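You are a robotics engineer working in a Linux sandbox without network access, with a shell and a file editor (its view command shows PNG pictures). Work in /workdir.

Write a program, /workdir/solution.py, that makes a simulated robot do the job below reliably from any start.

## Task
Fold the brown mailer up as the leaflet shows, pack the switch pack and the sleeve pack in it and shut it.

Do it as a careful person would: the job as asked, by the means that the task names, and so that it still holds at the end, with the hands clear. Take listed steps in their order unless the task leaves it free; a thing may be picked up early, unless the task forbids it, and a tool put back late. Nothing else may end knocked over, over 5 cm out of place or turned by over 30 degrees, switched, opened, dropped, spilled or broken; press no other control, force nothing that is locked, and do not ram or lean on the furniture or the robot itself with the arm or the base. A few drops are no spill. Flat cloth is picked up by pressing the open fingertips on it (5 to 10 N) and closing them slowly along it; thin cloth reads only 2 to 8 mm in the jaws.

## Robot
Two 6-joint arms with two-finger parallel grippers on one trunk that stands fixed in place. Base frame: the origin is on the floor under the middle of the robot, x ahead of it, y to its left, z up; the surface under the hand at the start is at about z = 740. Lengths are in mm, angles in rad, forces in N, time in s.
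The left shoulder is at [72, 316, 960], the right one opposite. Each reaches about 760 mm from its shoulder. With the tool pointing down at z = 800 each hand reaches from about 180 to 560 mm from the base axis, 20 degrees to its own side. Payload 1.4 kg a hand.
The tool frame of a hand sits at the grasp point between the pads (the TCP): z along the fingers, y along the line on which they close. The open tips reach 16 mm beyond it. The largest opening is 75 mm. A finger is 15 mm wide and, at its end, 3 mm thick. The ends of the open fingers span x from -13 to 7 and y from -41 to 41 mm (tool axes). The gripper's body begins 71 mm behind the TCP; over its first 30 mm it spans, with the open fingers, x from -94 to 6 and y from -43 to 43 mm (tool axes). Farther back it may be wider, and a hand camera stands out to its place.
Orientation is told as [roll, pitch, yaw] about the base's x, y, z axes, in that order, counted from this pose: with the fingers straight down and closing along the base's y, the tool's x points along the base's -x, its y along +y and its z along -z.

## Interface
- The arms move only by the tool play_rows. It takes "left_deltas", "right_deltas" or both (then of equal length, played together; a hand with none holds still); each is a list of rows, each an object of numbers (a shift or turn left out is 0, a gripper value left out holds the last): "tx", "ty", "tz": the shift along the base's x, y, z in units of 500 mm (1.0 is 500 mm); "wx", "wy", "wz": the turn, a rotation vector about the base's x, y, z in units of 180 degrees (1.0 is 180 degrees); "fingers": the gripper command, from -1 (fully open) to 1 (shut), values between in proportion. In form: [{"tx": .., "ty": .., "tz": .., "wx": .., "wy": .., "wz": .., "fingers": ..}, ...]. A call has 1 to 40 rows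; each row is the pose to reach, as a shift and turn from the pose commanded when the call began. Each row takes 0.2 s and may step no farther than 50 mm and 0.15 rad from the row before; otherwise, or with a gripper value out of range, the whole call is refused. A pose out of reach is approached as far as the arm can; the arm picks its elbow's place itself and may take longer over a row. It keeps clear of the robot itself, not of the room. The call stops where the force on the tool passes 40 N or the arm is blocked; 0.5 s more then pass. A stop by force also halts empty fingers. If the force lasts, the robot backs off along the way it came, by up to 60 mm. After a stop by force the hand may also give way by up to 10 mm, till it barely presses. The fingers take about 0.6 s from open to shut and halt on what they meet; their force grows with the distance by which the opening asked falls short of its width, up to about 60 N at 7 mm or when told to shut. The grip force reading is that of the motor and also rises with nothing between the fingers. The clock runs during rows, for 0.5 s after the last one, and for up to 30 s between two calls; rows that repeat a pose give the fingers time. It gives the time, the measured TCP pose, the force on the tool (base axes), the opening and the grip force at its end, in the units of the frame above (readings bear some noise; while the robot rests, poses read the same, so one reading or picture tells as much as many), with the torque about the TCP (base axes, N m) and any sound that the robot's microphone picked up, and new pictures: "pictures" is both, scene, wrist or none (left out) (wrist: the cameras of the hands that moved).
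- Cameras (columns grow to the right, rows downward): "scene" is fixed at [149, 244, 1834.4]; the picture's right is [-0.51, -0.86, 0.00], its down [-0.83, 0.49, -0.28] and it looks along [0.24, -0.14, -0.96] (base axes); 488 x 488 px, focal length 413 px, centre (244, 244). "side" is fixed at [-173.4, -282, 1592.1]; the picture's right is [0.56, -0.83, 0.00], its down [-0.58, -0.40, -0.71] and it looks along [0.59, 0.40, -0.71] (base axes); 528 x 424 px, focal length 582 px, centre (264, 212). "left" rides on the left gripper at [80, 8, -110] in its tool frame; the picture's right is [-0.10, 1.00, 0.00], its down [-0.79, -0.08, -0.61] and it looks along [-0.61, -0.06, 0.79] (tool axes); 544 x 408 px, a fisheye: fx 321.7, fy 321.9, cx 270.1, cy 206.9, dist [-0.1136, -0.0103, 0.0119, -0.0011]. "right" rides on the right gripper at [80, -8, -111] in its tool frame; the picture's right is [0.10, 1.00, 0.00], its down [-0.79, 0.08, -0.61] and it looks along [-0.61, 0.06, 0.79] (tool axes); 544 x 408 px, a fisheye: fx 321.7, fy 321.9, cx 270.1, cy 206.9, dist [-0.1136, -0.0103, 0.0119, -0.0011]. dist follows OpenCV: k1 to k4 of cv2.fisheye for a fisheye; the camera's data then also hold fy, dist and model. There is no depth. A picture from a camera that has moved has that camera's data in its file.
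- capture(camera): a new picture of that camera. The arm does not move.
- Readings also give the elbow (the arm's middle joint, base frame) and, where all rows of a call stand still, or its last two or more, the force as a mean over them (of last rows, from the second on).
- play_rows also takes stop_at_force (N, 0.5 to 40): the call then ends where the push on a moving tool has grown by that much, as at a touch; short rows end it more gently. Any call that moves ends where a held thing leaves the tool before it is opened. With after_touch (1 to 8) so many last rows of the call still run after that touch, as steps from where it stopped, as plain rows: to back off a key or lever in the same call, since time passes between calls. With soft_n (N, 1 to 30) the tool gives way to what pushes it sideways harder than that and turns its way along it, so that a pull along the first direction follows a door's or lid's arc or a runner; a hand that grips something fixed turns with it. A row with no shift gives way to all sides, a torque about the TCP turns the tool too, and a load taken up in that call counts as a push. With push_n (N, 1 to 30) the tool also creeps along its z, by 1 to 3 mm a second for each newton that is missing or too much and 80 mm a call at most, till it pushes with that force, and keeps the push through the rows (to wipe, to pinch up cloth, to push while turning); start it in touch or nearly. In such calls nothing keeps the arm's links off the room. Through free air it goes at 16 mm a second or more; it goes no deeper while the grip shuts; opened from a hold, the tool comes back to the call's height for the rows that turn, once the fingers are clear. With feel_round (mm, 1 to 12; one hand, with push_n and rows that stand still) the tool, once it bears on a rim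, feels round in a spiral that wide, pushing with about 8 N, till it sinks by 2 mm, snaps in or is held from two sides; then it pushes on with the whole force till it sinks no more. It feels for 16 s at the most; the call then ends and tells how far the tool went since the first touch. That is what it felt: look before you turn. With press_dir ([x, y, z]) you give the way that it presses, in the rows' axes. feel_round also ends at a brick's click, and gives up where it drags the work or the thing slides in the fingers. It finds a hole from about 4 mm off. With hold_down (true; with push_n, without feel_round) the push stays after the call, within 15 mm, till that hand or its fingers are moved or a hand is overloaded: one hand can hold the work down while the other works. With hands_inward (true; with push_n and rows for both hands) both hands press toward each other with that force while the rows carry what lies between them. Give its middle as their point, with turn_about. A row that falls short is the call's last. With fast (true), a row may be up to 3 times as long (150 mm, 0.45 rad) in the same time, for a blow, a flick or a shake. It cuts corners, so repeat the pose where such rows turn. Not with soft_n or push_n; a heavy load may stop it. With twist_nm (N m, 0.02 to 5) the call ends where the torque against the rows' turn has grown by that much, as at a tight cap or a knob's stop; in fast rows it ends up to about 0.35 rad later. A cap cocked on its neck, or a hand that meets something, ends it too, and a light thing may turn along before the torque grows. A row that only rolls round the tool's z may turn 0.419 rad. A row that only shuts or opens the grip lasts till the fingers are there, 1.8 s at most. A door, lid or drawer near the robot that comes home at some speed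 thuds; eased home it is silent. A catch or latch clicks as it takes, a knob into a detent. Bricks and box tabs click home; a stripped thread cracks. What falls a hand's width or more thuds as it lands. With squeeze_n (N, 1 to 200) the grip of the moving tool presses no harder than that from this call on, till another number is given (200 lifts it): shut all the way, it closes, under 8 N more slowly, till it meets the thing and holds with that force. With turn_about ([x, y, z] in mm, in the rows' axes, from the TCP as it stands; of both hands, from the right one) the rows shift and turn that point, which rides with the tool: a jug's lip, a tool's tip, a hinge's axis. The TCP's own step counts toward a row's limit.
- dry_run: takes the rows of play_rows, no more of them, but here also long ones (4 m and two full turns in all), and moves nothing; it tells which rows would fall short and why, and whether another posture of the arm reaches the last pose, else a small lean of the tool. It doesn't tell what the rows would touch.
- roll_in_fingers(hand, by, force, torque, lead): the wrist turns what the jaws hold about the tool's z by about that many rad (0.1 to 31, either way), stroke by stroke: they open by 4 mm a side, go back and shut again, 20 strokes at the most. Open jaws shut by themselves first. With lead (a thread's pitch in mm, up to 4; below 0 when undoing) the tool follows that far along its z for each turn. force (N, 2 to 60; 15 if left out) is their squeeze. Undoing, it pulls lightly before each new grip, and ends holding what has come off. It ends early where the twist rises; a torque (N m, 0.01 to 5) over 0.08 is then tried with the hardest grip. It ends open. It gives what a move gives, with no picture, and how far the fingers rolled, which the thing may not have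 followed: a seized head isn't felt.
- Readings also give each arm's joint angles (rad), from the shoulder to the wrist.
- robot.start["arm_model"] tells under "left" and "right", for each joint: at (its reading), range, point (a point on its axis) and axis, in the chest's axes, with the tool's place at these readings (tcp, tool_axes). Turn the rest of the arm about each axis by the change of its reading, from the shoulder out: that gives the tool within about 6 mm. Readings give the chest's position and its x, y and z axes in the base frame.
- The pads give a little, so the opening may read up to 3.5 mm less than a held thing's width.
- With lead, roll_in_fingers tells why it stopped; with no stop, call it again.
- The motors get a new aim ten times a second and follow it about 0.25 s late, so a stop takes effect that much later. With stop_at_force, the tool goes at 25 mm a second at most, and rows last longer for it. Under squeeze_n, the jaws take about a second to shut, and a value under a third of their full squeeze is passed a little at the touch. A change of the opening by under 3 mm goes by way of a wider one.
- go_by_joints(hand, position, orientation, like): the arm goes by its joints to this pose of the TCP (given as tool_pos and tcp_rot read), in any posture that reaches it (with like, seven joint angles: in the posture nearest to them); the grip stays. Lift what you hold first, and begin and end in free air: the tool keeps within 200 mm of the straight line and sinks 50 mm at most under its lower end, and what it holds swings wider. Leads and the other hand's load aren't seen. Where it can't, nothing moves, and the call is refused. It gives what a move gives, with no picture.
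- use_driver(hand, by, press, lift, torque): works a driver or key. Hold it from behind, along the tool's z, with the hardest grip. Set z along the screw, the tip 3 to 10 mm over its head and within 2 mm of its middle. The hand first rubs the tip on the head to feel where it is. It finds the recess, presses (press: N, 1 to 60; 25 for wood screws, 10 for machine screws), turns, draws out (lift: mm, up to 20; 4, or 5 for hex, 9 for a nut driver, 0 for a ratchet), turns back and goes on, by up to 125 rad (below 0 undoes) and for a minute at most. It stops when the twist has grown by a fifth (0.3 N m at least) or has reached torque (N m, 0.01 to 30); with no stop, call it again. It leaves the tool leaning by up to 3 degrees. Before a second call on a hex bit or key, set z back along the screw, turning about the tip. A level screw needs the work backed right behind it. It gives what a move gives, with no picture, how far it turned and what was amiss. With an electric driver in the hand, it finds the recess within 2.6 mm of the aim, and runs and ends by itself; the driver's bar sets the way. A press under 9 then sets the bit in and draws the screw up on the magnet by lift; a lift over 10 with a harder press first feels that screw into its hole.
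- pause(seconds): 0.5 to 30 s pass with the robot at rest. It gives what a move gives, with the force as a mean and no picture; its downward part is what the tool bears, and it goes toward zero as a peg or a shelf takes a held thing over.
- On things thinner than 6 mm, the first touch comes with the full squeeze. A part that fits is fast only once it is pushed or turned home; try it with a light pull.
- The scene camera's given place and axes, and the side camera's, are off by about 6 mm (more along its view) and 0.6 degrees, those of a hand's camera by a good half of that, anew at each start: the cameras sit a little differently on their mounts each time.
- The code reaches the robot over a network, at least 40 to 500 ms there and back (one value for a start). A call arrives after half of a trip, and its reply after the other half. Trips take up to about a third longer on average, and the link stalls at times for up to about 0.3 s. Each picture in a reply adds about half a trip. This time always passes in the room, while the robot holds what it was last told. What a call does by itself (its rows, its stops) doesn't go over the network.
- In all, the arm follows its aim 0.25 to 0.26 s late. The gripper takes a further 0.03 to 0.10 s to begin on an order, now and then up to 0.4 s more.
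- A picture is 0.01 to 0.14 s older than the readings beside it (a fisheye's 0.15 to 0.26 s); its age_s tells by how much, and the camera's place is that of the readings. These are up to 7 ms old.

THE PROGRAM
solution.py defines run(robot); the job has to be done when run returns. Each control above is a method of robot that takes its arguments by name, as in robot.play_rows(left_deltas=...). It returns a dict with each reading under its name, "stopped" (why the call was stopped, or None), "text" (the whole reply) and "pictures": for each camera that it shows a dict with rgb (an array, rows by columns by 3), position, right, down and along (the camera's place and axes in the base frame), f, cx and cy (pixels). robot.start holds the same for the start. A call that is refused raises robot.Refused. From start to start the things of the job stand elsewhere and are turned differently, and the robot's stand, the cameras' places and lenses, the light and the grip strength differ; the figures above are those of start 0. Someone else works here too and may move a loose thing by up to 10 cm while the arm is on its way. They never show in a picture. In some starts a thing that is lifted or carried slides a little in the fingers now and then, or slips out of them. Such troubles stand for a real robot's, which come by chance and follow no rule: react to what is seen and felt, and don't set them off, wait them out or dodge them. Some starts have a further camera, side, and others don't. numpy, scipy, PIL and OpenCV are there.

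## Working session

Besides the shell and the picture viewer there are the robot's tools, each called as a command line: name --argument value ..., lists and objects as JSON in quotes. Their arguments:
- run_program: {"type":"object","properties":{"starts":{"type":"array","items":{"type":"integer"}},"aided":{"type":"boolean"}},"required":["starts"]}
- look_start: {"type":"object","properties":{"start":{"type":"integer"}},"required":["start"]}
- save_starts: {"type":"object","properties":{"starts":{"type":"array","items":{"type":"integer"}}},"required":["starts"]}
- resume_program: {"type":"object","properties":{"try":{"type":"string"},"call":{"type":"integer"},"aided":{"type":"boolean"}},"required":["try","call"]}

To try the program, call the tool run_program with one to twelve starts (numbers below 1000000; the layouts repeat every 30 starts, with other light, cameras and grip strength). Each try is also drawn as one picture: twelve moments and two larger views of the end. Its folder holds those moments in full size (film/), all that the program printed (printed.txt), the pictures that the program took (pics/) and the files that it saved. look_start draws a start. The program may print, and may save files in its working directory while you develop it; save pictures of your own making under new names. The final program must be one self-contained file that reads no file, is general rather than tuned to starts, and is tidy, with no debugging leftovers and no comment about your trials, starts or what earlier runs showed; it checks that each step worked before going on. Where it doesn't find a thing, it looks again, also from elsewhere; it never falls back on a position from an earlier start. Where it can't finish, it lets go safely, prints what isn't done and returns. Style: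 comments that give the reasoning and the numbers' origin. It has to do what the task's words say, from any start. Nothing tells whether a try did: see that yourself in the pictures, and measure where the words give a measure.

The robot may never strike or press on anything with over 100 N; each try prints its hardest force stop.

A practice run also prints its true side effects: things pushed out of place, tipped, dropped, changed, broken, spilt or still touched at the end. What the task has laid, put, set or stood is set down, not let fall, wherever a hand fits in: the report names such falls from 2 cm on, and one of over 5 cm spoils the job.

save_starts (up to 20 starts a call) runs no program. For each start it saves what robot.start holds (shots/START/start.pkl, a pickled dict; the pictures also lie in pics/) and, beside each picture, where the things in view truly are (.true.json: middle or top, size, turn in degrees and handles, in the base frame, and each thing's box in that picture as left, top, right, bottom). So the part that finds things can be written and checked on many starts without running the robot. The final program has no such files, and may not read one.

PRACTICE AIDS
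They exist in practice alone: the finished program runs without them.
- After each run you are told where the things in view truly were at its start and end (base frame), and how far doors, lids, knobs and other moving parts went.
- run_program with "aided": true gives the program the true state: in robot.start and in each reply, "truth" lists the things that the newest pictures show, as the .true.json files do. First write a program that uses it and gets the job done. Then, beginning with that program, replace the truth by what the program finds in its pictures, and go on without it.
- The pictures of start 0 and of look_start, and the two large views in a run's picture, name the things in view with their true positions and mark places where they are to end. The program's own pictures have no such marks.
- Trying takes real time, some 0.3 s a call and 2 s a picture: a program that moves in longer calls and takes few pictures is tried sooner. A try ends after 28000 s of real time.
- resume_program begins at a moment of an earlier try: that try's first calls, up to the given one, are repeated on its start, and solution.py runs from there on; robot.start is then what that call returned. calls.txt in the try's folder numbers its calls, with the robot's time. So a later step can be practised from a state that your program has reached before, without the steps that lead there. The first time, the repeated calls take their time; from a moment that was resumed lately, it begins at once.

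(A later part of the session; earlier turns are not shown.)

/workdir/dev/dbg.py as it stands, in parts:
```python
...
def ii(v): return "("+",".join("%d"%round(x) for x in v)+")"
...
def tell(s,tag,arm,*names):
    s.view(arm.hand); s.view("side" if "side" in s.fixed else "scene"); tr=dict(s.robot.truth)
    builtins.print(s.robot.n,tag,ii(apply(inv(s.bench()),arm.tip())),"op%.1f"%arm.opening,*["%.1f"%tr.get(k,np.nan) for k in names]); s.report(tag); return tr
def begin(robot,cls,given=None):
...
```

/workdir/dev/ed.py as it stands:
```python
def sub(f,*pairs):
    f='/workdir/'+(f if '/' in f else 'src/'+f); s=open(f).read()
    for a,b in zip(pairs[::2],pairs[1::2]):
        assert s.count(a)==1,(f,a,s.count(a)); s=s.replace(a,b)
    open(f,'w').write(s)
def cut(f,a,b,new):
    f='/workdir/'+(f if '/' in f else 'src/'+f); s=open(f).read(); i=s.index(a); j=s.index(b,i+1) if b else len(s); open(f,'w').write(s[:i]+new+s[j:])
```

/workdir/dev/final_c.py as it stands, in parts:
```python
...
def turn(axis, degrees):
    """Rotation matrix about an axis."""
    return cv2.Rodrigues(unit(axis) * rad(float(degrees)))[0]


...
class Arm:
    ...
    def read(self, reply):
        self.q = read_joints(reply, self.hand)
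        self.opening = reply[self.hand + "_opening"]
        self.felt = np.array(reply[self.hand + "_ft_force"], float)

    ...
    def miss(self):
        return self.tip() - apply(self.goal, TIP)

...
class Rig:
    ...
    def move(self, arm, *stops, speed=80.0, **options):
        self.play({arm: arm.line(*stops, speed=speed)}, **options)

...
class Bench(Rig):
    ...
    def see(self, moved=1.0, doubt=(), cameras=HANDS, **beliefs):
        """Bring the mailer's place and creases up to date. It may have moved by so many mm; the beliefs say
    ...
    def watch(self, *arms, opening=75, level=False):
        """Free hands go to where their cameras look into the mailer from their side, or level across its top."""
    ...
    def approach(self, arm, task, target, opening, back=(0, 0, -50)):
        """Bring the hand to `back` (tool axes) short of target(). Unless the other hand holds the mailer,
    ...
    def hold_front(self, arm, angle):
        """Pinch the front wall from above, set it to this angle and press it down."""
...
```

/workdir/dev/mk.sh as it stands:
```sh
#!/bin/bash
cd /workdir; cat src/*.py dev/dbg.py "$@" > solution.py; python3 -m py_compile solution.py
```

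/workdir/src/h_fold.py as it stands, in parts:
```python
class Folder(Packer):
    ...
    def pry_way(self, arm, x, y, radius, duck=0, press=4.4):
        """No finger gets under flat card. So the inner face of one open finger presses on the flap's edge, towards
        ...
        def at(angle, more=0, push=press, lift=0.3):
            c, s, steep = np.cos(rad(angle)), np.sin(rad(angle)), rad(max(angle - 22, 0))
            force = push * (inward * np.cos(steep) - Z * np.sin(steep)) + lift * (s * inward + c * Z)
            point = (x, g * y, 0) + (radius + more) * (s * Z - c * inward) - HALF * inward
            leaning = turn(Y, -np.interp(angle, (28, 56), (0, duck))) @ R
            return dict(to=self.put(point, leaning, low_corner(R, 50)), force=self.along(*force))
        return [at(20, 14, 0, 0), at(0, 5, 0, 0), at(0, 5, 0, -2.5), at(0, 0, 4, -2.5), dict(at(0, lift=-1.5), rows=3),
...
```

resume_program --try "103_start140" --call 274 --aided true

```text
start 140: the program ran to its end; ended at 610 s after 11 calls; force stops 0; side effects: sm box front is still touched; picture: runs/115_start140/film.png
truly, at the start (base frame, mm): brown mailer middle [412.0, -38.0, 742.0], turned -31.0 degrees; switch pack middle [489.0, -235.0, 749.0], turned -5.0 degrees; brown mailer inside top [414.0, -35.0, 743.0], turned -31.0 degrees; sleeve pack middle [613.0, 317.0, 748.0], turned 130.0 degrees; rusty switch middle [410.0, -650.0, 744.0], turned -85.0 degrees; scrap tray middle [505.0, -540.0, 754.0], turned -90.0 degrees; switch lead middle [555.0, -637.0, 742.0]; bright switch middle [550.0, -675.0, 744.0], turned -96.0 degrees; brown mailer left lid wing middle [412.0, 164.0, 742.0], turned to 0.0 degrees (shut 90.0, open 0.0); brown mailer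 right front ear middle [465.0, -171.0, 742.0], turned to -0.0 degrees (shut 90.0, open 0.0); brown mailer left back ear middle [358.0, 94.0, 742.0], turned to -0.0 degrees (shut 90.0, open 0.0)
truly, at the end (base frame, mm): brown mailer middle [409.0, 3.0, 742.0], turned -88.0 degrees; switch pack middle [549.0, -326.0, 749.0], turned 21.0 degrees; brown mailer inside top [413.0, 3.0, 743.0], turned -88.0 degrees; sleeve pack middle [529.0, 396.0, 748.0], turned 121.0 degrees; brown mailer left front ear middle [374.0, 91.0, 771.0], turned to 92.6 degrees (shut 90.0, open 0.0); brown mailer front wall middle [352.0, 1.0, 772.0], turned to 89.0 degrees (shut 90.0, open 0.0); brown mailer right wall top middle [415.0, -155.0, 742.0], turned to -0.1 degrees (shut 90.0, open 0.0); brown mailer right inner wall middle [416.0, -188.0, 743.0], turned to -0.0 degrees (shut 90.0, open 0.0); brown mailer left outer wall middle [404.0, 127.0, 742.0], turned to 0.3 degrees (shut 90.0, open 0.0); brown mailer right front ear middle [380.0, -87.0, 771.0], turned to 91.9 degrees (shut 90.0, open 0.0); brown mailer right outer wall middle [413.0, -121.0, 742.0], turned to 0.7 degrees (shut 90.0, open 0.0); brown mailer left back ear middle [448.0, 96.0, 777.0], turned to 85.1 degrees (shut 90.0, open 0.0); brown mailer right back ear middle [454.0, -87.0, 777.0], turned to 85.5 degrees (shut 90.0, open 0.0); brown mailer right lid wing middle [506.0, -98.0, 852.0], turned to 0.2 degrees (shut 90.0, open 0.0); brown mailer left wall top middle [403.0, 161.0, 742.0], turned to -0.2 degrees (shut 90.0, open 0.0); brown mailer back wall middle [475.0, 5.0, 771.0], turned to 71.5 degrees (shut 90.0, open 0.0)
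truly, parts that move: brown mailer left lid wing turns from 90 (shut) to 0 (open) degrees: 0 at the start, -17 to 0 on the way, -17 at the end; brown mailer right front ear turns from 90 (shut) to 0 (open) degrees: -0 at the start, -0 to 92 on the way, 91.9 at the end; brown mailer left back ear turns from 90 (shut) to 0 (open) degrees: -0 at the start, -0 to 85.1 on the way, 85.1 at the end; brown mailer left front ear turns from 90 (shut) to 0 (open) degrees: 92.6 at the start, 92.6 to 92.6 on the way, 92.6 at the end; brown mailer front wall turns from 90 (shut) to 0 (open) degrees: 74.8 at the start, 74.8 to 89 on the way, 89 at the end; brown mailer left outer wall turns from 90 (shut) to 0 (open) degrees: 0.4 at the start, 0.3 to 0.4 on the way, 0.3 at the end; brown mailer left wall top turns from 90 (shut) to 0 (open) degrees: -0.2 at the start, -0.2 to -0.2 on the way, -0.2 at the end; brown mailer back wall turns from 90 (shut) to 0 (open) degrees: 71.5 at the start, 71.5 to 71.5 on the way, 71.5 at the end
282 4.4 1 (0,0,1) (-7,-184,40) op50.8 6.5 10.9 10.4
285 end (-9,-164,84) op50.1 0.7 -0.1 -0.0
```

resume_program --try "103_start140" --call 274 --aided true

```text
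start 140: the program ran to its end; ended at 613 s after 11 calls; force stops 0; side effects: sm box front is still touched; picture: runs/116_start140/film.png
truly, at the start (base frame, mm): brown mailer middle [412.0, -38.0, 742.0], turned -31.0 degrees; switch pack middle [489.0, -235.0, 749.0], turned -5.0 degrees; brown mailer inside top [414.0, -35.0, 743.0], turned -31.0 degrees; sleeve pack middle [613.0, 317.0, 748.0], turned 130.0 degrees; rusty switch middle [410.0, -650.0, 744.0], turned -85.0 degrees; scrap tray middle [505.0, -540.0, 754.0], turned -90.0 degrees; switch lead middle [555.0, -637.0, 742.0]; bright switch middle [550.0, -675.0, 744.0], turned -96.0 degrees; brown mailer left lid wing middle [412.0, 164.0, 742.0], turned to 0.0 degrees (shut 90.0, open 0.0); brown mailer right front ear middle [465.0, -171.0, 742.0], turned to -0.0 degrees (shut 90.0, open 0.0); brown mailer left back ear middle [358.0, 94.0, 742.0], turned to -0.0 degrees (shut 90.0, open 0.0)
truly, at the end (base frame, mm): brown mailer middle [409.0, 3.0, 742.0], turned -88.0 degrees; switch pack middle [549.0, -326.0, 749.0], turned 21.0 degrees; brown mailer inside top [413.0, 3.0, 743.0], turned -88.0 degrees; sleeve pack middle [529.0, 396.0, 748.0], turned 121.0 degrees; brown mailer left front ear middle [374.0, 91.0, 771.0], turned to 92.6 degrees (shut 90.0, open 0.0); brown mailer front wall middle [352.0, 1.0, 772.0], turned to 89.2 degrees (shut 90.0, open 0.0); brown mailer right wall top middle [415.0, -154.0, 742.0], turned to -0.7 degrees (shut 90.0, open 0.0); brown mailer right inner wall middle [416.0, -188.0, 742.0], turned to -0.6 degrees (shut 90.0, open 0.0); brown mailer left outer wall middle [404.0, 127.0, 742.0], turned to 0.3 degrees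 (shut 90.0, open 0.0); brown mailer right front ear middle [381.0, -87.0, 771.0], turned to 91.9 degrees (shut 90.0, open 0.0); brown mailer right outer wall middle [414.0, -121.0, 742.0], turned to 0.8 degrees (shut 90.0, open 0.0); brown mailer left back ear middle [448.0, 97.0, 777.0], turned to 85.1 degrees (shut 90.0, open 0.0); brown mailer right back ear middle [455.0, -87.0, 777.0], turned to 85.5 degrees (shut 90.0, open 0.0); brown mailer right lid wing middle [507.0, -97.0, 852.0], turned to 0.2 degrees (shut 90.0, open 0.0); brown mailer left wall top middle [403.0, 161.0, 742.0], turned to -0.2 degrees (shut 90.0, open 0.0); brown mailer back wall middle [475.0, 6.0, 771.0], turned to 71.5 degrees (shut 90.0, open 0.0)
truly, parts that move: brown mailer left lid wing turns from 90 (shut) to 0 (open) degrees: 0 at the start, -17 to 0 on the way, -17 at the end; brown mailer right front ear turns from 90 (shut) to 0 (open) degrees: -0 at the start, -0 to 92 on the way, 91.9 at the end; brown mailer left back ear turns from 90 (shut) to 0 (open) degrees: -0 at the start, -0 to 85.1 on the way, 85.1 at the end; brown mailer left front ear turns from 90 (shut) to 0 (open) degrees: 92.6 at the start, 92.6 to 92.6 on the way, 92.6 at the end; brown mailer front wall turns from 90 (shut) to 0 (open) degrees: 74.8 at the start, 74.8 to 89.2 on the way, 89.2 at the end; brown mailer left outer wall turns from 90 (shut) to 0 (open) degrees: 0.4 at the start, 0.3 to 0.4 on the way, 0.3 at the end; brown mailer left wall top turns from 90 (shut) to 0 (open) degrees: -0.2 at the start, -0.2 to -0.2 on the way, -0.2 at the end; brown mailer back wall turns from 90 (shut) to 0 (open) degrees: 71.5 at the start, 71.5 to 71.5 on the way, 71.5 at the end
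282 6.5 2 (1,31,2) (-6,-152,41) op50.5 0.8 -0.7 -0.6
285 end (-10,-164,84) op50.5 0.8 -0.7 -0.6
```

```bash
cd /workdir/dev; python3 - <<'E'
from ed import *
sub('h_fold.py','''            leaning = turn(Y, -np.interp(angle, (28, 56), (0, duck))) @ R
''','''            share = np.clip((angle - 4) / 16, 0, 1) * (push > 0 or angle > 30)
            leaning = turn(Z, -g * np.interp(angle * (share > 0), (16, 28), YAWS)) @ turn(Y, -duck * share) @ R
''')
E
echo 0 > count.txt; cat > x2.py <<'E'
def run(robot):
    global YAWS
    k=int(open("/workdir/dev/count.txt").read()); open("/workdir/dev/count.txt","w").write(str(k+1))
    press,rows,YAWS=[(4.4,3,(0,0)),(4.4,3,(4,-4)),(6.5,2,(4,-4)),(3.4,2,(4,-4))][k]
    s,_=begin(robot,Folder); w=s.world; arm=s.right; crease=-7,157.6,63,22
    s.watch(arm); s.hold_front(s.left,89); s.see(3,cameras=(arm.hand,))
    s.approach(arm,"topR",lambda: s.pry_way(arm,*crease)[0]["to"],50,(0,0,-12)); s.see(2,cameras=(arm.hand,))
    way=s.pry_way(arm,*crease,press=press)
    for p in way[5:15]: p["rows"]=rows
    s.move(arm,*way[:14]); tell(s,"%s %s "%(press,rows)+ii(arm.miss()),arm,"outerR","topR","innerR")
    s.move(arm,*way[14:]); tell(s,"end",arm,"outerR","topR","innerR")
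E
bash mk.sh dev/x2.py
```

```text
(no output)
```

resume_program --try "103_start140" --call 274 --aided true

```text
start 140: the program ran to its end; ended at 614 s after 11 calls; force stops 0; side effects: sm box front is still touched; picture: runs/117_start140/film.png
truly, at the start (base frame, mm): brown mailer middle [412.0, -38.0, 742.0], turned -31.0 degrees; switch pack middle [489.0, -235.0, 749.0], turned -5.0 degrees; brown mailer inside top [414.0, -35.0, 743.0], turned -31.0 degrees; sleeve pack middle [613.0, 317.0, 748.0], turned 130.0 degrees; rusty switch middle [410.0, -650.0, 744.0], turned -85.0 degrees; scrap tray middle [505.0, -540.0, 754.0], turned -90.0 degrees; switch lead middle [555.0, -637.0, 742.0]; bright switch middle [550.0, -675.0, 744.0], turned -96.0 degrees; brown mailer left lid wing middle [412.0, 164.0, 742.0], turned to 0.0 degrees (shut 90.0, open 0.0); brown mailer right front ear middle [465.0, -171.0, 742.0], turned to -0.0 degrees (shut 90.0, open 0.0); brown mailer left back ear middle [358.0, 94.0, 742.0], turned to -0.0 degrees (shut 90.0, open 0.0)
truly, at the end (base frame, mm): brown mailer middle [409.0, 3.0, 742.0], turned -88.0 degrees; switch pack middle [549.0, -326.0, 749.0], turned 21.0 degrees; brown mailer inside top [413.0, 3.0, 743.0], turned -88.0 degrees; sleeve pack middle [529.0, 396.0, 748.0], turned 121.0 degrees; brown mailer left front ear middle [374.0, 91.0, 771.0], turned to 92.6 degrees (shut 90.0, open 0.0); brown mailer front wall middle [352.0, 1.0, 772.0], turned to 89.0 degrees (shut 90.0, open 0.0); brown mailer right wall top middle [415.0, -155.0, 742.0], turned to 1.8 degrees (shut 90.0, open 0.0); brown mailer right inner wall middle [416.0, -188.0, 742.0], turned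 to -1.6 degrees (shut 90.0, open 0.0); brown mailer left outer wall middle [404.0, 127.0, 742.0], turned to 0.3 degrees (shut 90.0, open 0.0); brown mailer right front ear middle [380.0, -87.0, 771.0], turned to 91.9 degrees (shut 90.0, open 0.0); brown mailer right outer wall middle [414.0, -121.0, 742.0], turned to 0.0 degrees (shut 90.0, open 0.0); brown mailer left back ear middle [448.0, 97.0, 777.0], turned to 85.1 degrees (shut 90.0, open 0.0); brown mailer right back ear middle [455.0, -87.0, 777.0], turned to 85.5 degrees (shut 90.0, open 0.0); brown mailer right lid wing middle [507.0, -98.0, 852.0], turned to 0.2 degrees (shut 90.0, open 0.0); brown mailer left wall top middle [403.0, 161.0, 742.0], turned to -0.2 degrees (shut 90.0, open 0.0); brown mailer back wall middle [475.0, 6.0, 771.0], turned to 71.5 degrees (shut 90.0, open 0.0)
truly, parts that move: brown mailer left lid wing turns from 90 (shut) to 0 (open) degrees: 0 at the start, -17 to 0 on the way, -17 at the end; brown mailer right front ear turns from 90 (shut) to 0 (open) degrees: -0 at the start, -0 to 92 on the way, 91.9 at the end; brown mailer left back ear turns from 90 (shut) to 0 (open) degrees: -0 at the start, -0 to 85.1 on the way, 85.1 at the end; brown mailer left front ear turns from 90 (shut) to 0 (open) degrees: 92.6 at the start, 92.6 to 92.6 on the way, 92.6 at the end; brown mailer front wall turns from 90 (shut) to 0 (open) degrees: 74.8 at the start, 74.8 to 89 on the way, 89 at the end; brown mailer left outer wall turns from 90 (shut) to 0 (open) degrees: 0.4 at the start, 0.3 to 0.4 on the way, 0.3 at the end; brown mailer left wall top turns from 90 (shut) to 0 (open) degrees: -0.2 at the start, -0.2 to -0.2 on the way, -0.2 at the end; brown mailer back wall turns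 from 90 (shut) to 0 (open) degrees: 71.5 at the start, 71.5 to 71.5 on the way, 71.5 at the end
282 4.4 3 (-2,-3,-2) (-9,-186,37) op50.8 6.5 9.3 8.8
285 end (-10,-165,83) op50.1 0.0 1.8 -1.6
```

resume_program --try "103_start140" --call 274 --aided true

```text
start 140: the program ran to its end; ended at 615 s after 11 calls; force stops 0; side effects: sm box front is still touched; picture: runs/118_start140/film.png
truly, at the start (base frame, mm): brown mailer middle [412.0, -38.0, 742.0], turned -31.0 degrees; switch pack middle [489.0, -235.0, 749.0], turned -5.0 degrees; brown mailer inside top [414.0, -35.0, 743.0], turned -31.0 degrees; sleeve pack middle [613.0, 317.0, 748.0], turned 130.0 degrees; rusty switch middle [410.0, -650.0, 744.0], turned -85.0 degrees; scrap tray middle [505.0, -540.0, 754.0], turned -90.0 degrees; switch lead middle [555.0, -637.0, 742.0]; bright switch middle [550.0, -675.0, 744.0], turned -96.0 degrees; brown mailer left lid wing middle [412.0, 164.0, 742.0], turned to 0.0 degrees (shut 90.0, open 0.0); brown mailer right front ear middle [465.0, -171.0, 742.0], turned to -0.0 degrees (shut 90.0, open 0.0); brown mailer left back ear middle [358.0, 94.0, 742.0], turned to -0.0 degrees (shut 90.0, open 0.0)
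truly, at the end (base frame, mm): brown mailer middle [409.0, 3.0, 742.0], turned -88.0 degrees; switch pack middle [549.0, -326.0, 749.0], turned 21.0 degrees; brown mailer inside top [413.0, 4.0, 743.0], turned -88.0 degrees; sleeve pack middle [529.0, 396.0, 748.0], turned 121.0 degrees; brown mailer left front ear middle [374.0, 91.0, 771.0], turned to 92.6 degrees (shut 90.0, open 0.0); brown mailer front wall middle [352.0, 1.0, 772.0], turned to 89.3 degrees (shut 90.0, open 0.0); brown mailer right inner wall middle [417.0, -185.0, 756.0], turned to -0.0 degrees (shut 90.0, open 0.0); brown mailer right wall top middle [415.0, -154.0, 743.0], turned to 23.1 degrees (shut 90.0, open 0.0); brown mailer left outer wall middle [404.0, 127.0, 742.0], turned to 0.3 degrees (shut 90.0, open 0.0); brown mailer right front ear middle [381.0, -87.0, 771.0], turned to 91.9 degrees (shut 90.0, open 0.0); brown mailer right outer wall middle [414.0, -121.0, 742.0], turned to -0.0 degrees (shut 90.0, open 0.0); brown mailer left back ear middle [448.0, 97.0, 777.0], turned to 85.1 degrees (shut 90.0, open 0.0); brown mailer right back ear middle [455.0, -87.0, 777.0], turned to 85.5 degrees (shut 90.0, open 0.0); brown mailer right lid wing middle [507.0, -97.0, 852.0], turned to 0.2 degrees (shut 90.0, open 0.0); brown mailer left wall top middle [403.0, 161.0, 742.0], turned to -0.2 degrees (shut 90.0, open 0.0); brown mailer back wall middle [475.0, 6.0, 771.0], turned to 71.5 degrees (shut 90.0, open 0.0)
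truly, parts that move: brown mailer left lid wing turns from 90 (shut) to 0 (open) degrees: 0 at the start, -17 to 0 on the way, -17 at the end; brown mailer right front ear turns from 90 (shut) to 0 (open) degrees: -0 at the start, -0 to 92 on the way, 91.9 at the end; brown mailer left back ear turns from 90 (shut) to 0 (open) degrees: -0 at the start, -0 to 85.1 on the way, 85.1 at the end; brown mailer left front ear turns from 90 (shut) to 0 (open) degrees: 92.6 at the start, 92.6 to 92.6 on the way, 92.6 at the end; brown mailer front wall turns from 90 (shut) to 0 (open) degrees: 74.8 at the start, 74.8 to 89.3 on the way, 89.3 at the end; brown mailer left outer wall turns from 90 (shut) to 0 (open) degrees: 0.4 at the start, 0.3 to 0.4 on the way, 0.3 at the end; brown mailer left wall top turns from 90 (shut) to 0 (open) degrees: -0.2 at the start, -0.2 to -0.2 on the way, -0.2 at the end; brown mailer back wall turns from 90 (shut) to 0 (open) degrees: 71.5 at the start, 71.5 to 71.5 on the way, 71.5 at the end
282 4.4 3 (1,-1,0) (-5,-184,39) op50.7 7.9 10.7 10.1
285 end (-6,-167,84) op50.4 -0.0 23.1 -0.0
```

resume_program --try "103_start140" --call 274 --aided true

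```text
start 140: the program ran to its end; ended at 613 s after 11 calls; force stops 0; side effects: sm box front is still touched; picture: runs/119_start140/film.png
truly, at the start (base frame, mm): brown mailer middle [412.0, -38.0, 742.0], turned -31.0 degrees; switch pack middle [489.0, -235.0, 749.0], turned -5.0 degrees; brown mailer inside top [414.0, -35.0, 743.0], turned -31.0 degrees; sleeve pack middle [613.0, 317.0, 748.0], turned 130.0 degrees; rusty switch middle [410.0, -650.0, 744.0], turned -85.0 degrees; scrap tray middle [505.0, -540.0, 754.0], turned -90.0 degrees; switch lead middle [555.0, -637.0, 742.0]; bright switch middle [550.0, -675.0, 744.0], turned -96.0 degrees; brown mailer left lid wing middle [412.0, 164.0, 742.0], turned to 0.0 degrees (shut 90.0, open 0.0); brown mailer right front ear middle [465.0, -171.0, 742.0], turned to -0.0 degrees (shut 90.0, open 0.0); brown mailer left back ear middle [358.0, 94.0, 742.0], turned to -0.0 degrees (shut 90.0, open 0.0)
truly, at the end (base frame, mm): brown mailer middle [409.0, 4.0, 742.0], turned -87.0 degrees; switch pack middle [549.0, -326.0, 749.0], turned 21.0 degrees; brown mailer inside top [413.0, 4.0, 743.0], turned -87.0 degrees; sleeve pack middle [529.0, 396.0, 748.0], turned 121.0 degrees; brown mailer left front ear middle [373.0, 91.0, 771.0], turned to 92.6 degrees (shut 90.0, open 0.0); brown mailer front wall middle [353.0, 1.0, 772.0], turned to 89.2 degrees (shut 90.0, open 0.0); brown mailer right inner wall middle [418.0, -182.0, 759.0], turned to 1.7 degrees (shut 90.0, open 0.0); brown mailer right wall top middle [417.0, -153.0, 743.0], turned to 27.4 degrees (shut 90.0, open 0.0); brown mailer left outer wall middle [404.0, 128.0, 742.0], turned to 0.3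 degrees (shut 90.0, open 0.0); brown mailer right front ear middle [382.0, -86.0, 771.0], turned to 91.9 degrees (shut 90.0, open 0.0); brown mailer right outer wall middle [415.0, -120.0, 742.0], turned to 0.0 degrees (shut 90.0, open 0.0); brown mailer left back ear middle [447.0, 98.0, 777.0], turned to 85.1 degrees (shut 90.0, open 0.0); brown mailer right back ear middle [456.0, -86.0, 777.0], turned to 85.5 degrees (shut 90.0, open 0.0); brown mailer right lid wing middle [508.0, -96.0, 852.0], turned to 0.2 degrees (shut 90.0, open 0.0); brown mailer left wall top middle [402.0, 162.0, 742.0], turned to -0.2 degrees (shut 90.0, open 0.0); brown mailer back wall middle [476.0, 7.0, 771.0], turned to 71.5 degrees (shut 90.0, open 0.0)
truly, parts that move: brown mailer left lid wing turns from 90 (shut) to 0 (open) degrees: 0 at the start, -17 to 0 on the way, -17 at the end; brown mailer right front ear turns from 90 (shut) to 0 (open) degrees: -0 at the start, -0 to 92 on the way, 91.9 at the end; brown mailer left back ear turns from 90 (shut) to 0 (open) degrees: -0 at the start, -0 to 85.1 on the way, 85.1 at the end; brown mailer left front ear turns from 90 (shut) to 0 (open) degrees: 92.6 at the start, 92.6 to 92.6 on the way, 92.6 at the end; brown mailer front wall turns from 90 (shut) to 0 (open) degrees: 74.8 at the start, 74.8 to 89.2 on the way, 89.2 at the end; brown mailer left outer wall turns from 90 (shut) to 0 (open) degrees: 0.4 at the start, 0.3 to 0.4 on the way, 0.3 at the end; brown mailer left wall top turns from 90 (shut) to 0 (open) degrees: -0.2 at the start, -0.2 to -0.2 on the way, -0.2 at the end; brown mailer back wall turns from 90 (shut) to 0 (open) degrees: 71.5 at the start, 71.5 to 71.5 on the way, 71.5 at the end
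282 6.5 2 (1,4,2) (-5,-180,40) op50.9 3.1 17.7 14.9
285 end (-6,-165,84) op50.4 0.0 27.4 1.7
```

resume_program --try "103_start140" --call 274 --aided true

```text
start 140: the program ran to its end; ended at 613 s after 11 calls; force stops 0; side effects: sm box front is still touched; picture: runs/120_start140/film.png
truly, at the start (base frame, mm): brown mailer middle [412.0, -38.0, 742.0], turned -31.0 degrees; switch pack middle [489.0, -235.0, 749.0], turned -5.0 degrees; brown mailer inside top [414.0, -35.0, 743.0], turned -31.0 degrees; sleeve pack middle [613.0, 317.0, 748.0], turned 130.0 degrees; rusty switch middle [410.0, -650.0, 744.0], turned -85.0 degrees; scrap tray middle [505.0, -540.0, 754.0], turned -90.0 degrees; switch lead middle [555.0, -637.0, 742.0]; bright switch middle [550.0, -675.0, 744.0], turned -96.0 degrees; brown mailer left lid wing middle [412.0, 164.0, 742.0], turned to 0.0 degrees (shut 90.0, open 0.0); brown mailer right front ear middle [465.0, -171.0, 742.0], turned to -0.0 degrees (shut 90.0, open 0.0); brown mailer left back ear middle [358.0, 94.0, 742.0], turned to -0.0 degrees (shut 90.0, open 0.0)
truly, at the end (base frame, mm): brown mailer middle [409.0, 3.0, 742.0], turned -88.0 degrees; switch pack middle [549.0, -326.0, 749.0], turned 21.0 degrees; brown mailer inside top [413.0, 3.0, 743.0], turned -88.0 degrees; sleeve pack middle [529.0, 396.0, 748.0], turned 121.0 degrees; brown mailer left front ear middle [374.0, 91.0, 771.0], turned to 92.6 degrees (shut 90.0, open 0.0); brown mailer front wall middle [352.0, 1.0, 772.0], turned to 89.2 degrees (shut 90.0, open 0.0); brown mailer right inner wall middle [417.0, -185.0, 754.0], turned to -0.2 degrees (shut 90.0, open 0.0); brown mailer right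 wall top middle [415.0, -154.0, 743.0], turned to 20.4 degrees (shut 90.0, open 0.0); brown mailer left outer wall middle [404.0, 127.0, 742.0], turned to 0.3 degrees (shut 90.0, open 0.0); brown mailer right front ear middle [381.0, -87.0, 771.0], turned to 91.9 degrees (shut 90.0, open 0.0); brown mailer left back ear middle [448.0, 97.0, 777.0], turned to 85.1 degrees (shut 90.0, open 0.0); brown mailer right outer wall middle [414.0, -121.0, 742.0], turned to -0.0 degrees (shut 90.0, open 0.0); brown mailer right back ear middle [455.0, -87.0, 777.0], turned to 85.5 degrees (shut 90.0, open 0.0); brown mailer right lid wing middle [507.0, -97.0, 852.0], turned to 0.2 degrees (shut 90.0, open 0.0); brown mailer left wall top middle [403.0, 161.0, 742.0], turned to -0.2 degrees (shut 90.0, open 0.0); brown mailer back wall middle [475.0, 6.0, 771.0], turned to 71.5 degrees (shut 90.0, open 0.0)
truly, parts that move: brown mailer left lid wing turns from 90 (shut) to 0 (open) degrees: 0 at the start, -17 to 0 on the way, -17 at the end; brown mailer right front ear turns from 90 (shut) to 0 (open) degrees: -0 at the start, -0 to 92 on the way, 91.9 at the end; brown mailer left back ear turns from 90 (shut) to 0 (open) degrees: -0 at the start, -0 to 85.1 on the way, 85.1 at the end; brown mailer left front ear turns from 90 (shut) to 0 (open) degrees: 92.6 at the start, 92.6 to 92.6 on the way, 92.6 at the end; brown mailer front wall turns from 90 (shut) to 0 (open) degrees: 74.8 at the start, 74.8 to 89.2 on the way, 89.2 at the end; brown mailer left outer wall turns from 90 (shut) to 0 (open) degrees: 0.4 at the start, 0.3 to 0.4 on the way, 0.3 at the end; brown mailer left wall top turns from 90 (shut) to 0 (open) degrees: -0.2 at the start, -0.2 to -0.2 on the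 way, -0.2 at the end; brown mailer back wall turns from 90 (shut) to 0 (open) degrees: 71.5 at the start, 71.5 to 71.5 on the way, 71.5 at the end
282 3.4 2 (-1,-2,-1) (-6,-185,38) op50.6 8.5 9.6 9.0
285 end (-6,-167,84) op50.4 -0.0 20.4 -0.2
```

```bash
cd /workdir; grep -n "YAWS" src/*.py dev/*.py; grep -n "def " src/h_fold.py; cat dev/x2.py
```

```text
src/h_fold.py:24:            leaning = turn(Z, -g * np.interp(angle * (share > 0), (16, 28), YAWS)) @ turn(Y, -duck * share) @ R
dev/x2.py:2:    global YAWS
dev/x2.py:4:    press,rows,YAWS=[(4.4,3,(0,0)),(4.4,3,(4,-4)),(6.5,2,(4,-4)),(3.4,2,(4,-4))][k]
11:    def pry_way(self, arm, x, y, radius, duck=0, press=4.4):
19:        def at(angle, more=0, push=press, lift=0.3):
29:    def pry(self, arm, name, crease, least):
47:    def edge_grip(self, arm, F, u, v, slant, flip):
53:    def wall_way(self, arm, name):
63:        def panels(angle):
69:    def fold_wall(self, arm, name, wish, top):
120:    def sweep_way(self, arm, name):
129:        def at(angle, beyond=0, off=5, push=False):
143:    def sweep(self, arm, name, wait):
153:    def lean_back(self, arm):
157:        def at(angle, off):
164:    def fold_ear(self, arm, wall, x):
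187:    def ear_pose(self, arm, angle):
192:    def right_back(self, arm):
203:    def roll_stop(self, arm, y, height, opening, tilt=0, force=(0, 0)):
209:    def roll_way(self, arm):
214:        def raised(angle, tilt, opening=0, radius=100):
218:        def astride(angle):
231:    def latch(self, arm):
252:    def seat(self, arm):
265:    def fold_side(self, arm):
300:    def tuck_pose(self, arm, angle, lid):
303:    def fold_tuck(self, arm):
307:        def way():
311:        def grip():
333:    def fold_wing(self, arm):
351:    def ridge_stop(self, arm, angle, force=0.0):
359:    def crease_lid(self, arm):
364:        def way():
385:    def wedge_stop(self, arm, lid, tuck, on, opening=None, tilt=None, force=(0, 0)):
398:    def closing_way(self, arm):
410:    def backstop_pose(self, arm, gap=0, height=0):
415:    def closing_poses(self, arm):
420:    def tuck_in(self, arm):
437:    def shut_lid(self, arm):
456:    def attempt(self, what, step, *args):
471:    def with_both(self, action):
482:    def recover(self):
491:    def steps(self):
511:    def work(self):
527:def run(robot):
def run(robot):
    global YAWS
    k=int(open("/workdir/dev/count.txt").read()); open("/workdir/dev/count.txt","w").write(str(k+1))
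    press,rows,YAWS=[(4.4,3,(0,0)),(4.4,3,(4,-4)),(6.5,2,(4,-4)),(3.4,2,(4,-4))][k]
    s,_=begin(robot,Folder); w=s.world; arm=s.right; crease=-7,157.6,63,22
    s.watch(arm); s.hold_front(s.left,89); s.see(3,cameras=(arm.hand,))
    s.approach(arm,"topR",lambda: s.pry_way(arm,*crease)[0]["to"],50,(0,0,-12)); s.see(2,cameras=(arm.hand,))
    way=s.pry_way(arm,*crease,press=press)
    for p in way[5:15]: p["rows"]=rows
    s.move(arm,*way[:14]); tell(s,"%s %s "%(press,rows)+ii(arm.miss()),arm,"outerR","topR","innerR")
    s.move(arm,*way[14:]); tell(s,"end",arm,"outerR","topR","innerR")
```

```bash
cd /workdir; sed -n 1,300p src/h_fold.py
```

```text
class Folder(Packer):
    """The folds. A crease springs back to 0.6 of the most that it was bent, and gets that far only if it is held
    for some 15 s. So every right angle is made by bending to about 150 degrees and waiting."""
    CREEP = 20
    tries = 0       # how often the step under way has failed

    # Lifting flat card off the table

    def pry_way(self, arm, x, y, radius, duck=0, press=4.4):
        """No finger gets under flat card. So the inner face of one open finger presses on the flap's edge, towards
        its crease at (x, y), and lifts it by friction: under 4 N the edge slips off, at 6 N it snaps away.
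        It starts slowly, for the crease to yield. As it rises, the hand leans back by `duck` degrees, away from
        the lid's wing."""
        g = arm.sign
        inward, R = -g * Y, aim(-g * 90, 5, g * 90)

        def at(angle, more=0, push=press, lift=0.3):
            c, s, steep = np.cos(rad(angle)), np.sin(rad(angle)), rad(max(angle - 22, 0))
            force = push * (inward * np.cos(steep) - Z * np.sin(steep)) + lift * (s * inward + c * Z)
            point = (x, g * y, 0) + (radius + more) * (s * Z - c * inward) - HALF * inward
            share = np.clip((angle - 4) / 16, 0, 1) * (push > 0 or angle > 30)
            leaning = turn(Z, -g * np.interp(angle * (share > 0), (16, 28), YAWS)) @ turn(Y, -duck * share) @ R
            return dict(to=self.put(point, leaning, low_corner(R, 50)), force=self.along(*force))
        return [at(20, 14, 0, 0), at(0, 5, 0, 0), at(0, 5, 0, -2.5), at(0, 0, 4, -2.5), dict(at(0, lift=-1.5), rows=3),
                *[dict(at(a), rows=3 if a < 44 else 1) for a in range(4, 77, 4)], at(68, 14, 0, 0), at(68, 26, 0, 0)]

    def pry(self, arm, name, crease, least):
        """Pry till the flap stays up by at least this angle; each partial lift makes the next one easier.
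        The joints' friction may eat a newton of the push, so that is raised if the edge keeps slipping off."""
        w = self.world
        for press in (4.4, 4.6, 5.0, 5.4):
            if w[name] >= least:
                return
            self.approach(arm, name, lambda: self.pry_way(arm, *crease)[0]["to"], 50, (0, 0, -12))
            self.see(2, cameras=(arm.hand,))
            self.unsure = (name,)
            self.move(arm, *self.pry_way(arm, *crease, press=press))
            arm.task = None
            self.see(2, cameras=(arm.hand,), **{name: (least - 2, 15)})
        if w[name] < least:
            raise Trouble("the flap does not come up")

    # Front and back wall

    def edge_grip(self, arm, F, u, v, slant, flip):
        """The jaws on the panel with the frame F at (u, v), coming in from the arm's side, `slant` degrees askew."""
        z = np.array([arm.sign * np.cos(rad(slant)), -np.sign(v) * np.sin(rad(slant)), 0])
        R = np.c_[np.cross(Z, z), Z, z]
        return F @ hand_at((-arm.sign * u, v, 0), R * [-1, -1, 1] if R[1, 0] * v * flip > 0 else R)

    def wall_way(self, arm, name):
        """A wall is stiffer than the blank is heavy, so it is twisted up by its ear while the hand presses down
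        through it. To keep the wrist in its range the ear is bent along, and over the first 45 degrees the blank
        slides round. Gives the panels and the tool pose, each as a function of the wall's angle."""
        slant, flip, u, ear_angles, slide = {("back", "L"): (36, 1, 120, (56, 25, 0, -23), (5, 5, -20)),
                                             ("front", "R"): (40, -1, 112, (42, 35, 0, -22), (5, -15, -12)),
                                             ("front", "L"): (36, 1, 120, (10, 8, 0, -22), (0, 0, 0))}[name, arm.tag]
        w, ear, start, first = self.world, name[0] + "ear" + arm.tag, self.place(), self.world[name]
        folds, v = {n: w[n] for n in NAMES[1:]}, 94.5 if name == "back" else -94.5

        def panels(angle):
            x, y, heading = start + np.multiply(slide, max(0, min(angle, 45) - first) / 45)
            return frames(pose(turn(Z, heading - 90), (x, y, TABLE + HALF)),
                          {**folds, name: angle, ear: np.interp(angle, (0, 45, 90, 147), ear_angles)})
        return panels, lambda angle: self.edge_grip(arm, panels(angle)[ear], u, v, slant, flip)

    def fold_wall(self, arm, name, wish, top):
        """Twist a wall to `top`. Bent to its limit and held there, it then stays anywhere from 72 to 88 degrees."""
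        w, other, ear = self.world, self.other(arm), name[0] + "ear" + arm.tag
        crease, lying, full = (82 if name == "back" else -82, 90, 52.3), w[name] < 35, top > 140
        if not lying and not full:
            return
        panels, tool = self.wall_way(arm, name)
        angles = [a for a in (20, 45, 70, 100, 125) if w[name] < a < top] + [w[name], top]
        self.bring(np.add(wish, (0, 0, -20 * min(w[name] / 45, 1) * (name == "back"))),
                   poses_of(arm, [tool(w[name]) @ pose(None, -50 * Z), *map(tool, angles),
                                  *(self.pry_way(arm, *crease)[::11] if lying else ())])
                   + poses_of(other, [self.flap_pose(other)]),
                   [apply(F, OUTLINES[n]) for a in angles for n, F in panels(a).items()])
        self.hold_flap(other)
        if w[name] < 15:
            self.pry(arm, ear, crease, 30)
        else:
            self.see(2)
        first, (panels, tool) = w[name], self.wall_way(arm, name)
        # The jaws open no wider than keeps the lower finger off the table.
        self.approach(arm, "ear", lambda: tool(first), {"back": 44, "front": 24}[name] if lying else 31)
        self.move(arm, tool(first), speed=50)
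        self.pinch(arm)
        arm.way_out, self.unsure = (30, (0, 0, -45)), (name, ear)
        if lying:
            self.watch(other)
        last = 73 if full else 60
        try:
            self.move(arm, *[dict(to=tool(a), force=-min(9, 2 + a / 12) * Z) for a in np.linspace(first, top, 14)])
            if arm.opening < 0.6:
                raise Trouble("the ear slipped out of the jaws")
            if full:
                # The crease takes 0.8 N m, under which the wrist gives way by 5 degrees: ask for that much more.
                arm.trim[3:] = np.clip(arm.shortfall()[3:], -0.11, 0.11)
                self.move(arm, dict(force=-10 * Z, rows=2))
                self.wait(1.5 * self.CREEP)
                arm.trim[3:] = 0
            self.move(arm, *[dict(to=tool(a), force=-(a - last + 10) / 9 * Z) for a in np.linspace(top, last, 10)])
        finally:
            M = panels(last)["floor"]
            w.expect(x=(M[0, 3], 10), y=(M[1, 3], 10), yaw=(deg(np.arctan2(M[1, 0], M[0, 0])), 6),
                     **{name: (75 if full else 54, 5), ear: (0 if full else 15, 10)})
        self.watch(arm)
        # On the way the side flap bends the far ear back a little, and the gripper's body does so to the wing.
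        bent = [name[0] + "ear" + other.tag] * full + ["wing" + arm.tag] * (name == "back")
        self.see(**{part: (-9, 8) for part in bent})
        if w[name] < (66 if full else 38):
            raise Trouble(f"the {name} wall stays at {w[name]:.0f} degrees")

    # Ears and wings

    def sweep_way(self, arm, name):
        """A shut fingertip pushes an ear or a wing round its crease. Gives the ways there and back."""
        g, w = arm.sign, self.world
        # Where it pushes, how far round, and the hand's yaw, lean and spin at first and at last. It comes in well
        # behind the card: a nearly stretched arm may be 10 mm off, and a tip that meets the edge sticks there.
        u, v, top, behind, early, late = {"bear": (126, 82, 150, 35, (-85, 50, 90), (-20, 48, 35)),
                                          "fear": (126, -82, 150, 21, (-55, 32, 60), (-75, 30, 60)),
                                          "wing": (118, 162, 158, 26, (-75, 65, 90), (-20, 65, 50))}[name[:4]]

        def at(angle, beyond=0, off=5, push=False):
            turned = np.clip((angle - 20) / 80, 0, 1)
            # An ear rises as it turns. A tip that rose less would drag the loose back wall upright, so it rises more.
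            wall = w["back"] + (name[:4] == "bear") * turned * (69 - w["back"])
            F = w.panels(back=wall, **{name: angle})[name]
            R = self.bench()[:3, :3] @ aim(*(early + turned * np.subtract(late, early)) * (g, 1, g))
            force = 0.8 + (name[:4] == "wing") * max(angle - 110, 0) / 25
            point = apply(F, (-g * (u + beyond), v, -5)) - (off - 5) * F[:3, 2] * (1, 1, 0)
            return dict(to=hand_at(point, R), force=push * force * F[:3, 2])
        first = w[name]
        pushing = [at(a, push=True) for a in np.linspace(first, top, 12)]
        return ([at(first, 46 * (first < 40), behind), at(first, 1, behind), *pushing, dict(pushing[-1], rows=2)],
                [at(120), at(95), at(70), at(60, 8, 20)])

    def sweep(self, arm, name, wait):
        there, back = self.sweep_way(arm, name)
        self.approach(arm, name, lambda: there[0]["to"], 0, (0, 0, 0))
        arm.way_out, self.unsure = (0, (0, 0, -50)), (name,)
        self.move(arm, *there, speed=70)
        self.wait(wait)
        self.move(arm, *back, speed=100)
        arm.task = None
        self.world.expect(**{name: (86, 6)})

    def lean_back(self, arm):
        """Push the back wall outwards, to where the lid's weight then keeps it."""
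        g, w = arm.sign, self.world

        def at(angle, off):
            point = apply(w.panels(back=angle)["back"], (-g * 48, 99, off))
            return hand_at(point, self.bench()[:3, :3] @ aim(-g * 30, 51, g * 65))
        self.approach(arm, "back wall", lambda: at(88, 12), 0, (0, 0, -15))
        self.move(arm, at(88, 5), dict(to=at(71, 4), force=self.along(6, 0, 0)), dict(rows=3), at(88, 12), speed=30)
        w.expect(back=(72, 3))

    def fold_ear(self, arm, wall, x):
        """An ear's lower edge would dig into the side flap if its wall stood upright, so the other hand holds
        the front wall at 75 degrees; the lid's weight does that for the back wall."""
        w, other, ear = self.world, self.other(arm), wall[0] + "ear" + arm.tag
        self.bring((x, 0, 0), poses_of(arm, self.sweep_way(arm, ear)[0]) + poses_of(other, [self.front_pose(other)]))
        self.watch(arm)
        self.hold_front(other, 75)
        self.see(3, cameras=(arm.hand,))
        if wall == "back" and (self.tries or w["back"] > 81):
            self.lean_back(arm)
        before = self.place()
        self.sweep(arm, ear, 0.6 * self.CREEP)
        self.watch(arm)
        w.loosen(back=4)
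        self.see(2, (ear,), (arm.hand,))
        if w[ear] < 60:
            raise Trouble("the ear still stands out")
        # With card behind it, a folded ear's angle hardly shows. But a clean sweep shifts the blank by under 4 mm.
        if self.tries < 2 and (w[wall] > 81 or np.linalg.norm((self.place() - before)[:2]) > 6):
            raise Trouble("the ear has caught on its way round")

    # Side walls

    def ear_pose(self, arm, angle):
        w, ear = self.world, "bear" + arm.tag
        fold = w.panels(back=angle)[ear] @ inv(w.panels(back=90, **{ear: 90})[ear])
        return fold @ self.put((25, arm.sign * 90, 36), aim(0, 44))

    def right_back(self, arm):
        """Pull the back wall upright by its ear: the ear's corner would jam the side wall's fold below 85 degrees."""
        w = self.world
        self.approach(arm, "back ear", lambda: self.ear_pose(arm, w["back"]), 30, (0, 0, -45))
        self.move(arm, self.ear_pose(arm, w["back"]), speed=50)
        self.pinch(arm)
        self.move(arm, *[self.ear_pose(arm, a) for a in np.linspace(w["back"], 91, 4)],
                  dict(force=self.along(-1.5, 0, -4), rows=3))
        self.watch(arm)
        self.see(2, cameras=(arm.hand,), back=(88, 4))

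    def roll_stop(self, arm, y, height, opening, tilt=0, force=(0, 0)):
        """The inner finger's tip at this place across the box; the outer finger is `opening` farther out."""
        g = arm.sign
        return dict(to=self.put((-7, g * y, height), turn(X, -g * tilt) @ aim(0, 31), TIP - g * opening / 2 * Y),
                    open=opening, force=self.along(0, g * force[0], force[1]))

    def roll_way(self, arm):
        """The shut fingers slip under the pried flap and raise it. They open as they go, so that the outer finger
        keeps the outer wall upright while the inner one curls the inner wall over the ears and down."""
        at = functools.partial(self.roll_stop, arm)

        def raised(angle, tilt, opening=0, radius=100):
            c, s = np.cos(rad(angle)), np.sin(rad(angle))
            return at(93.2 + radius * c + 4 * s, HALF + radius * s, opening, tilt)

        def astride(angle):
            a, tilt = rad(angle - 3), min(104 - angle, 50)
            across, up = np.cos(a) - np.cos(rad(tilt)), np.sin(a) + np.sin(rad(tilt))
            return at(93.2 + 53 * across, HALF + 53 * up, 53, tilt)
        outer = self.world["outer" + arm.tag]
        if outer > 30:      # it has sprung open again and hovers over the ears: take it between the open fingers
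            way = [astride(a) for a in np.linspace(max(outer - 12, 36), 90, 7)]
            return [dict(way[0], to=way[0]["to"] @ pose(None, -60 * Z)), *way, at(48, 55, 56), at(51, 45, 56),
                    at(56, 35, 54), at(62, 30, 48)]
        return [at(240, 22, 0, 50), at(228, 8, 0, 50), at(202, 8, 0, 50), raised(15, 50, 0, 105), raised(30, 45),
                *[raised(45 + 50 * s, 38 * (1 - s), 75 * s) for s in np.linspace(0, 1, 11)],
                at(66, 96, 75), at(52, 80, 75), at(49, 64, 75), at(51, 45, 69), at(56, 35, 58), at(62, 30, 48)]

    def latch(self, arm):
        """The tabs meet the floor 17 degrees short of upright and would wedge there, so the walls are pinched
        together low down. A light grip then lets the inner wall be stroked down into the slots."""
        at = functools.partial(self.roll_stop, arm)
        if arm.miss()[2] > 14:
            raise Trouble("the inner wall does not go down")
        lowest = at(65, 13, 36, force=(1, -2))
        self.move(arm, at(64, 20, 40, force=(1, -2)), lowest, dict(lowest, rows=4),
                  at(74, 13, 22), at(80, 13, 15), at(89, 13, 0), dict(rows=4), speed=40)
        if not 6 < arm.opening < 12:
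            raise Trouble(f"the side wall is {arm.opening} mm thick")
        self.move(arm, dict(open=0, rows=5), dict(force=-12 * Z, rows=4), squeeze_n=4)
        self.move(arm, dict(open=0, force=-8 * Z, rows=4), squeeze_n=200)
        # Stiff jaws don't ease off by themselves. Set a little apart and canted, they press as lightly, with the
        # inner finger's tip alone.
        for tilt in (-8.5, -10.5):
            if "click" not in self.heard:
                self.move(arm, dict(at(85, 13, 12, -2), rows=4), at(85, 20, 12, -2), dict(at(85, 20, 12, tilt), rows=4),
                          at(85, 20, 12, tilt, (0, -8)), dict(at(85, 9, 12, tilt, (0, -8)), speed=20),
                          dict(force=-12 * Z, rows=3), at(85, 10, 12, -2))

    def seat(self, arm):
        """Press on the side wall's top till its tabs have clicked and are right home."""
        for x, force in ((-15, 21), (-25, 24), (-5, 27)):
            top = self.press_pose((x, arm.sign * 89.5, 63), aim(0, 31), 0)
            self.approach(arm, "top", lambda: top, 0, top[2, :3] * 18)
            self.move(arm, shifted(top, 7 * Z))
            self.settle(arm)
            self.move(arm, top, dict(force=-force * Z, rows=8), dict(force=-force * Z, rows=3), speed=30)
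            self.release(arm)
            if "click" in self.heard:
                return
        raise Trouble("the tabs do not click home")

    def fold_side(self, arm):
        w, other, t = self.world, self.other(arm), arm.tag
        crease = -7, 157.6, 63, 22
        home = {part + t: (angle, 0.3) for part, angle in dict(fear=90, bear=90, outer=90, top=86, inner=94).items()}
        walled = other.tag in self.latched
        self.bring((405, 0, 0), poses_of(arm, self.pry_way(arm, *crease)[::11] + self.roll_way(arm)[1::3])
                   + (self.side_hold(other) if walled else poses_of(other, [self.front_pose(other)])),
                   by=other if walled else None)
        self.watch(arm)
        if 30 < w["outer" + t] < 80 and not walled:
            self.right_back(other)
        self.hold_side(other, 12) if walled else self.hold_front(other, 89)
        self.see(3, cameras=(arm.hand,))
        if w["outer" + t] <= 30:
            self.pry(arm, "top" + t, crease, 11 - max(w["outer" + t], 0))
            if w["back"] < (84 if walled else 89):
                self.right_back(arm)
        if w["outer" + t] < 80:
            self.approach(arm, "side flap's edge", lambda: self.roll_way(arm)[0]["to"],
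                          self.roll_way(arm)[0]["open"], (0, 0, 0))
            self.heard, self.unsure, arm.way_out = "", ("side" + t,), (30, (-18, 0, -72))
            self.move(arm, *self.roll_way(arm), speed=60)
            w.expect(**home)
            self.latch(arm)
            self.watch(arm)
            self.see(3, () if "click" in self.heard else self.unsure, ("scene", arm.hand))
        if w["outer" + t] < 80:
            raise Trouble("the side wall springs open")
        self.unsure = ("side" + t,)
        self.seat(arm)
        w.expect(**home)
        self.latched += t

    # The lid's flaps

    def tuck_pose(self, arm, angle, lid):
```

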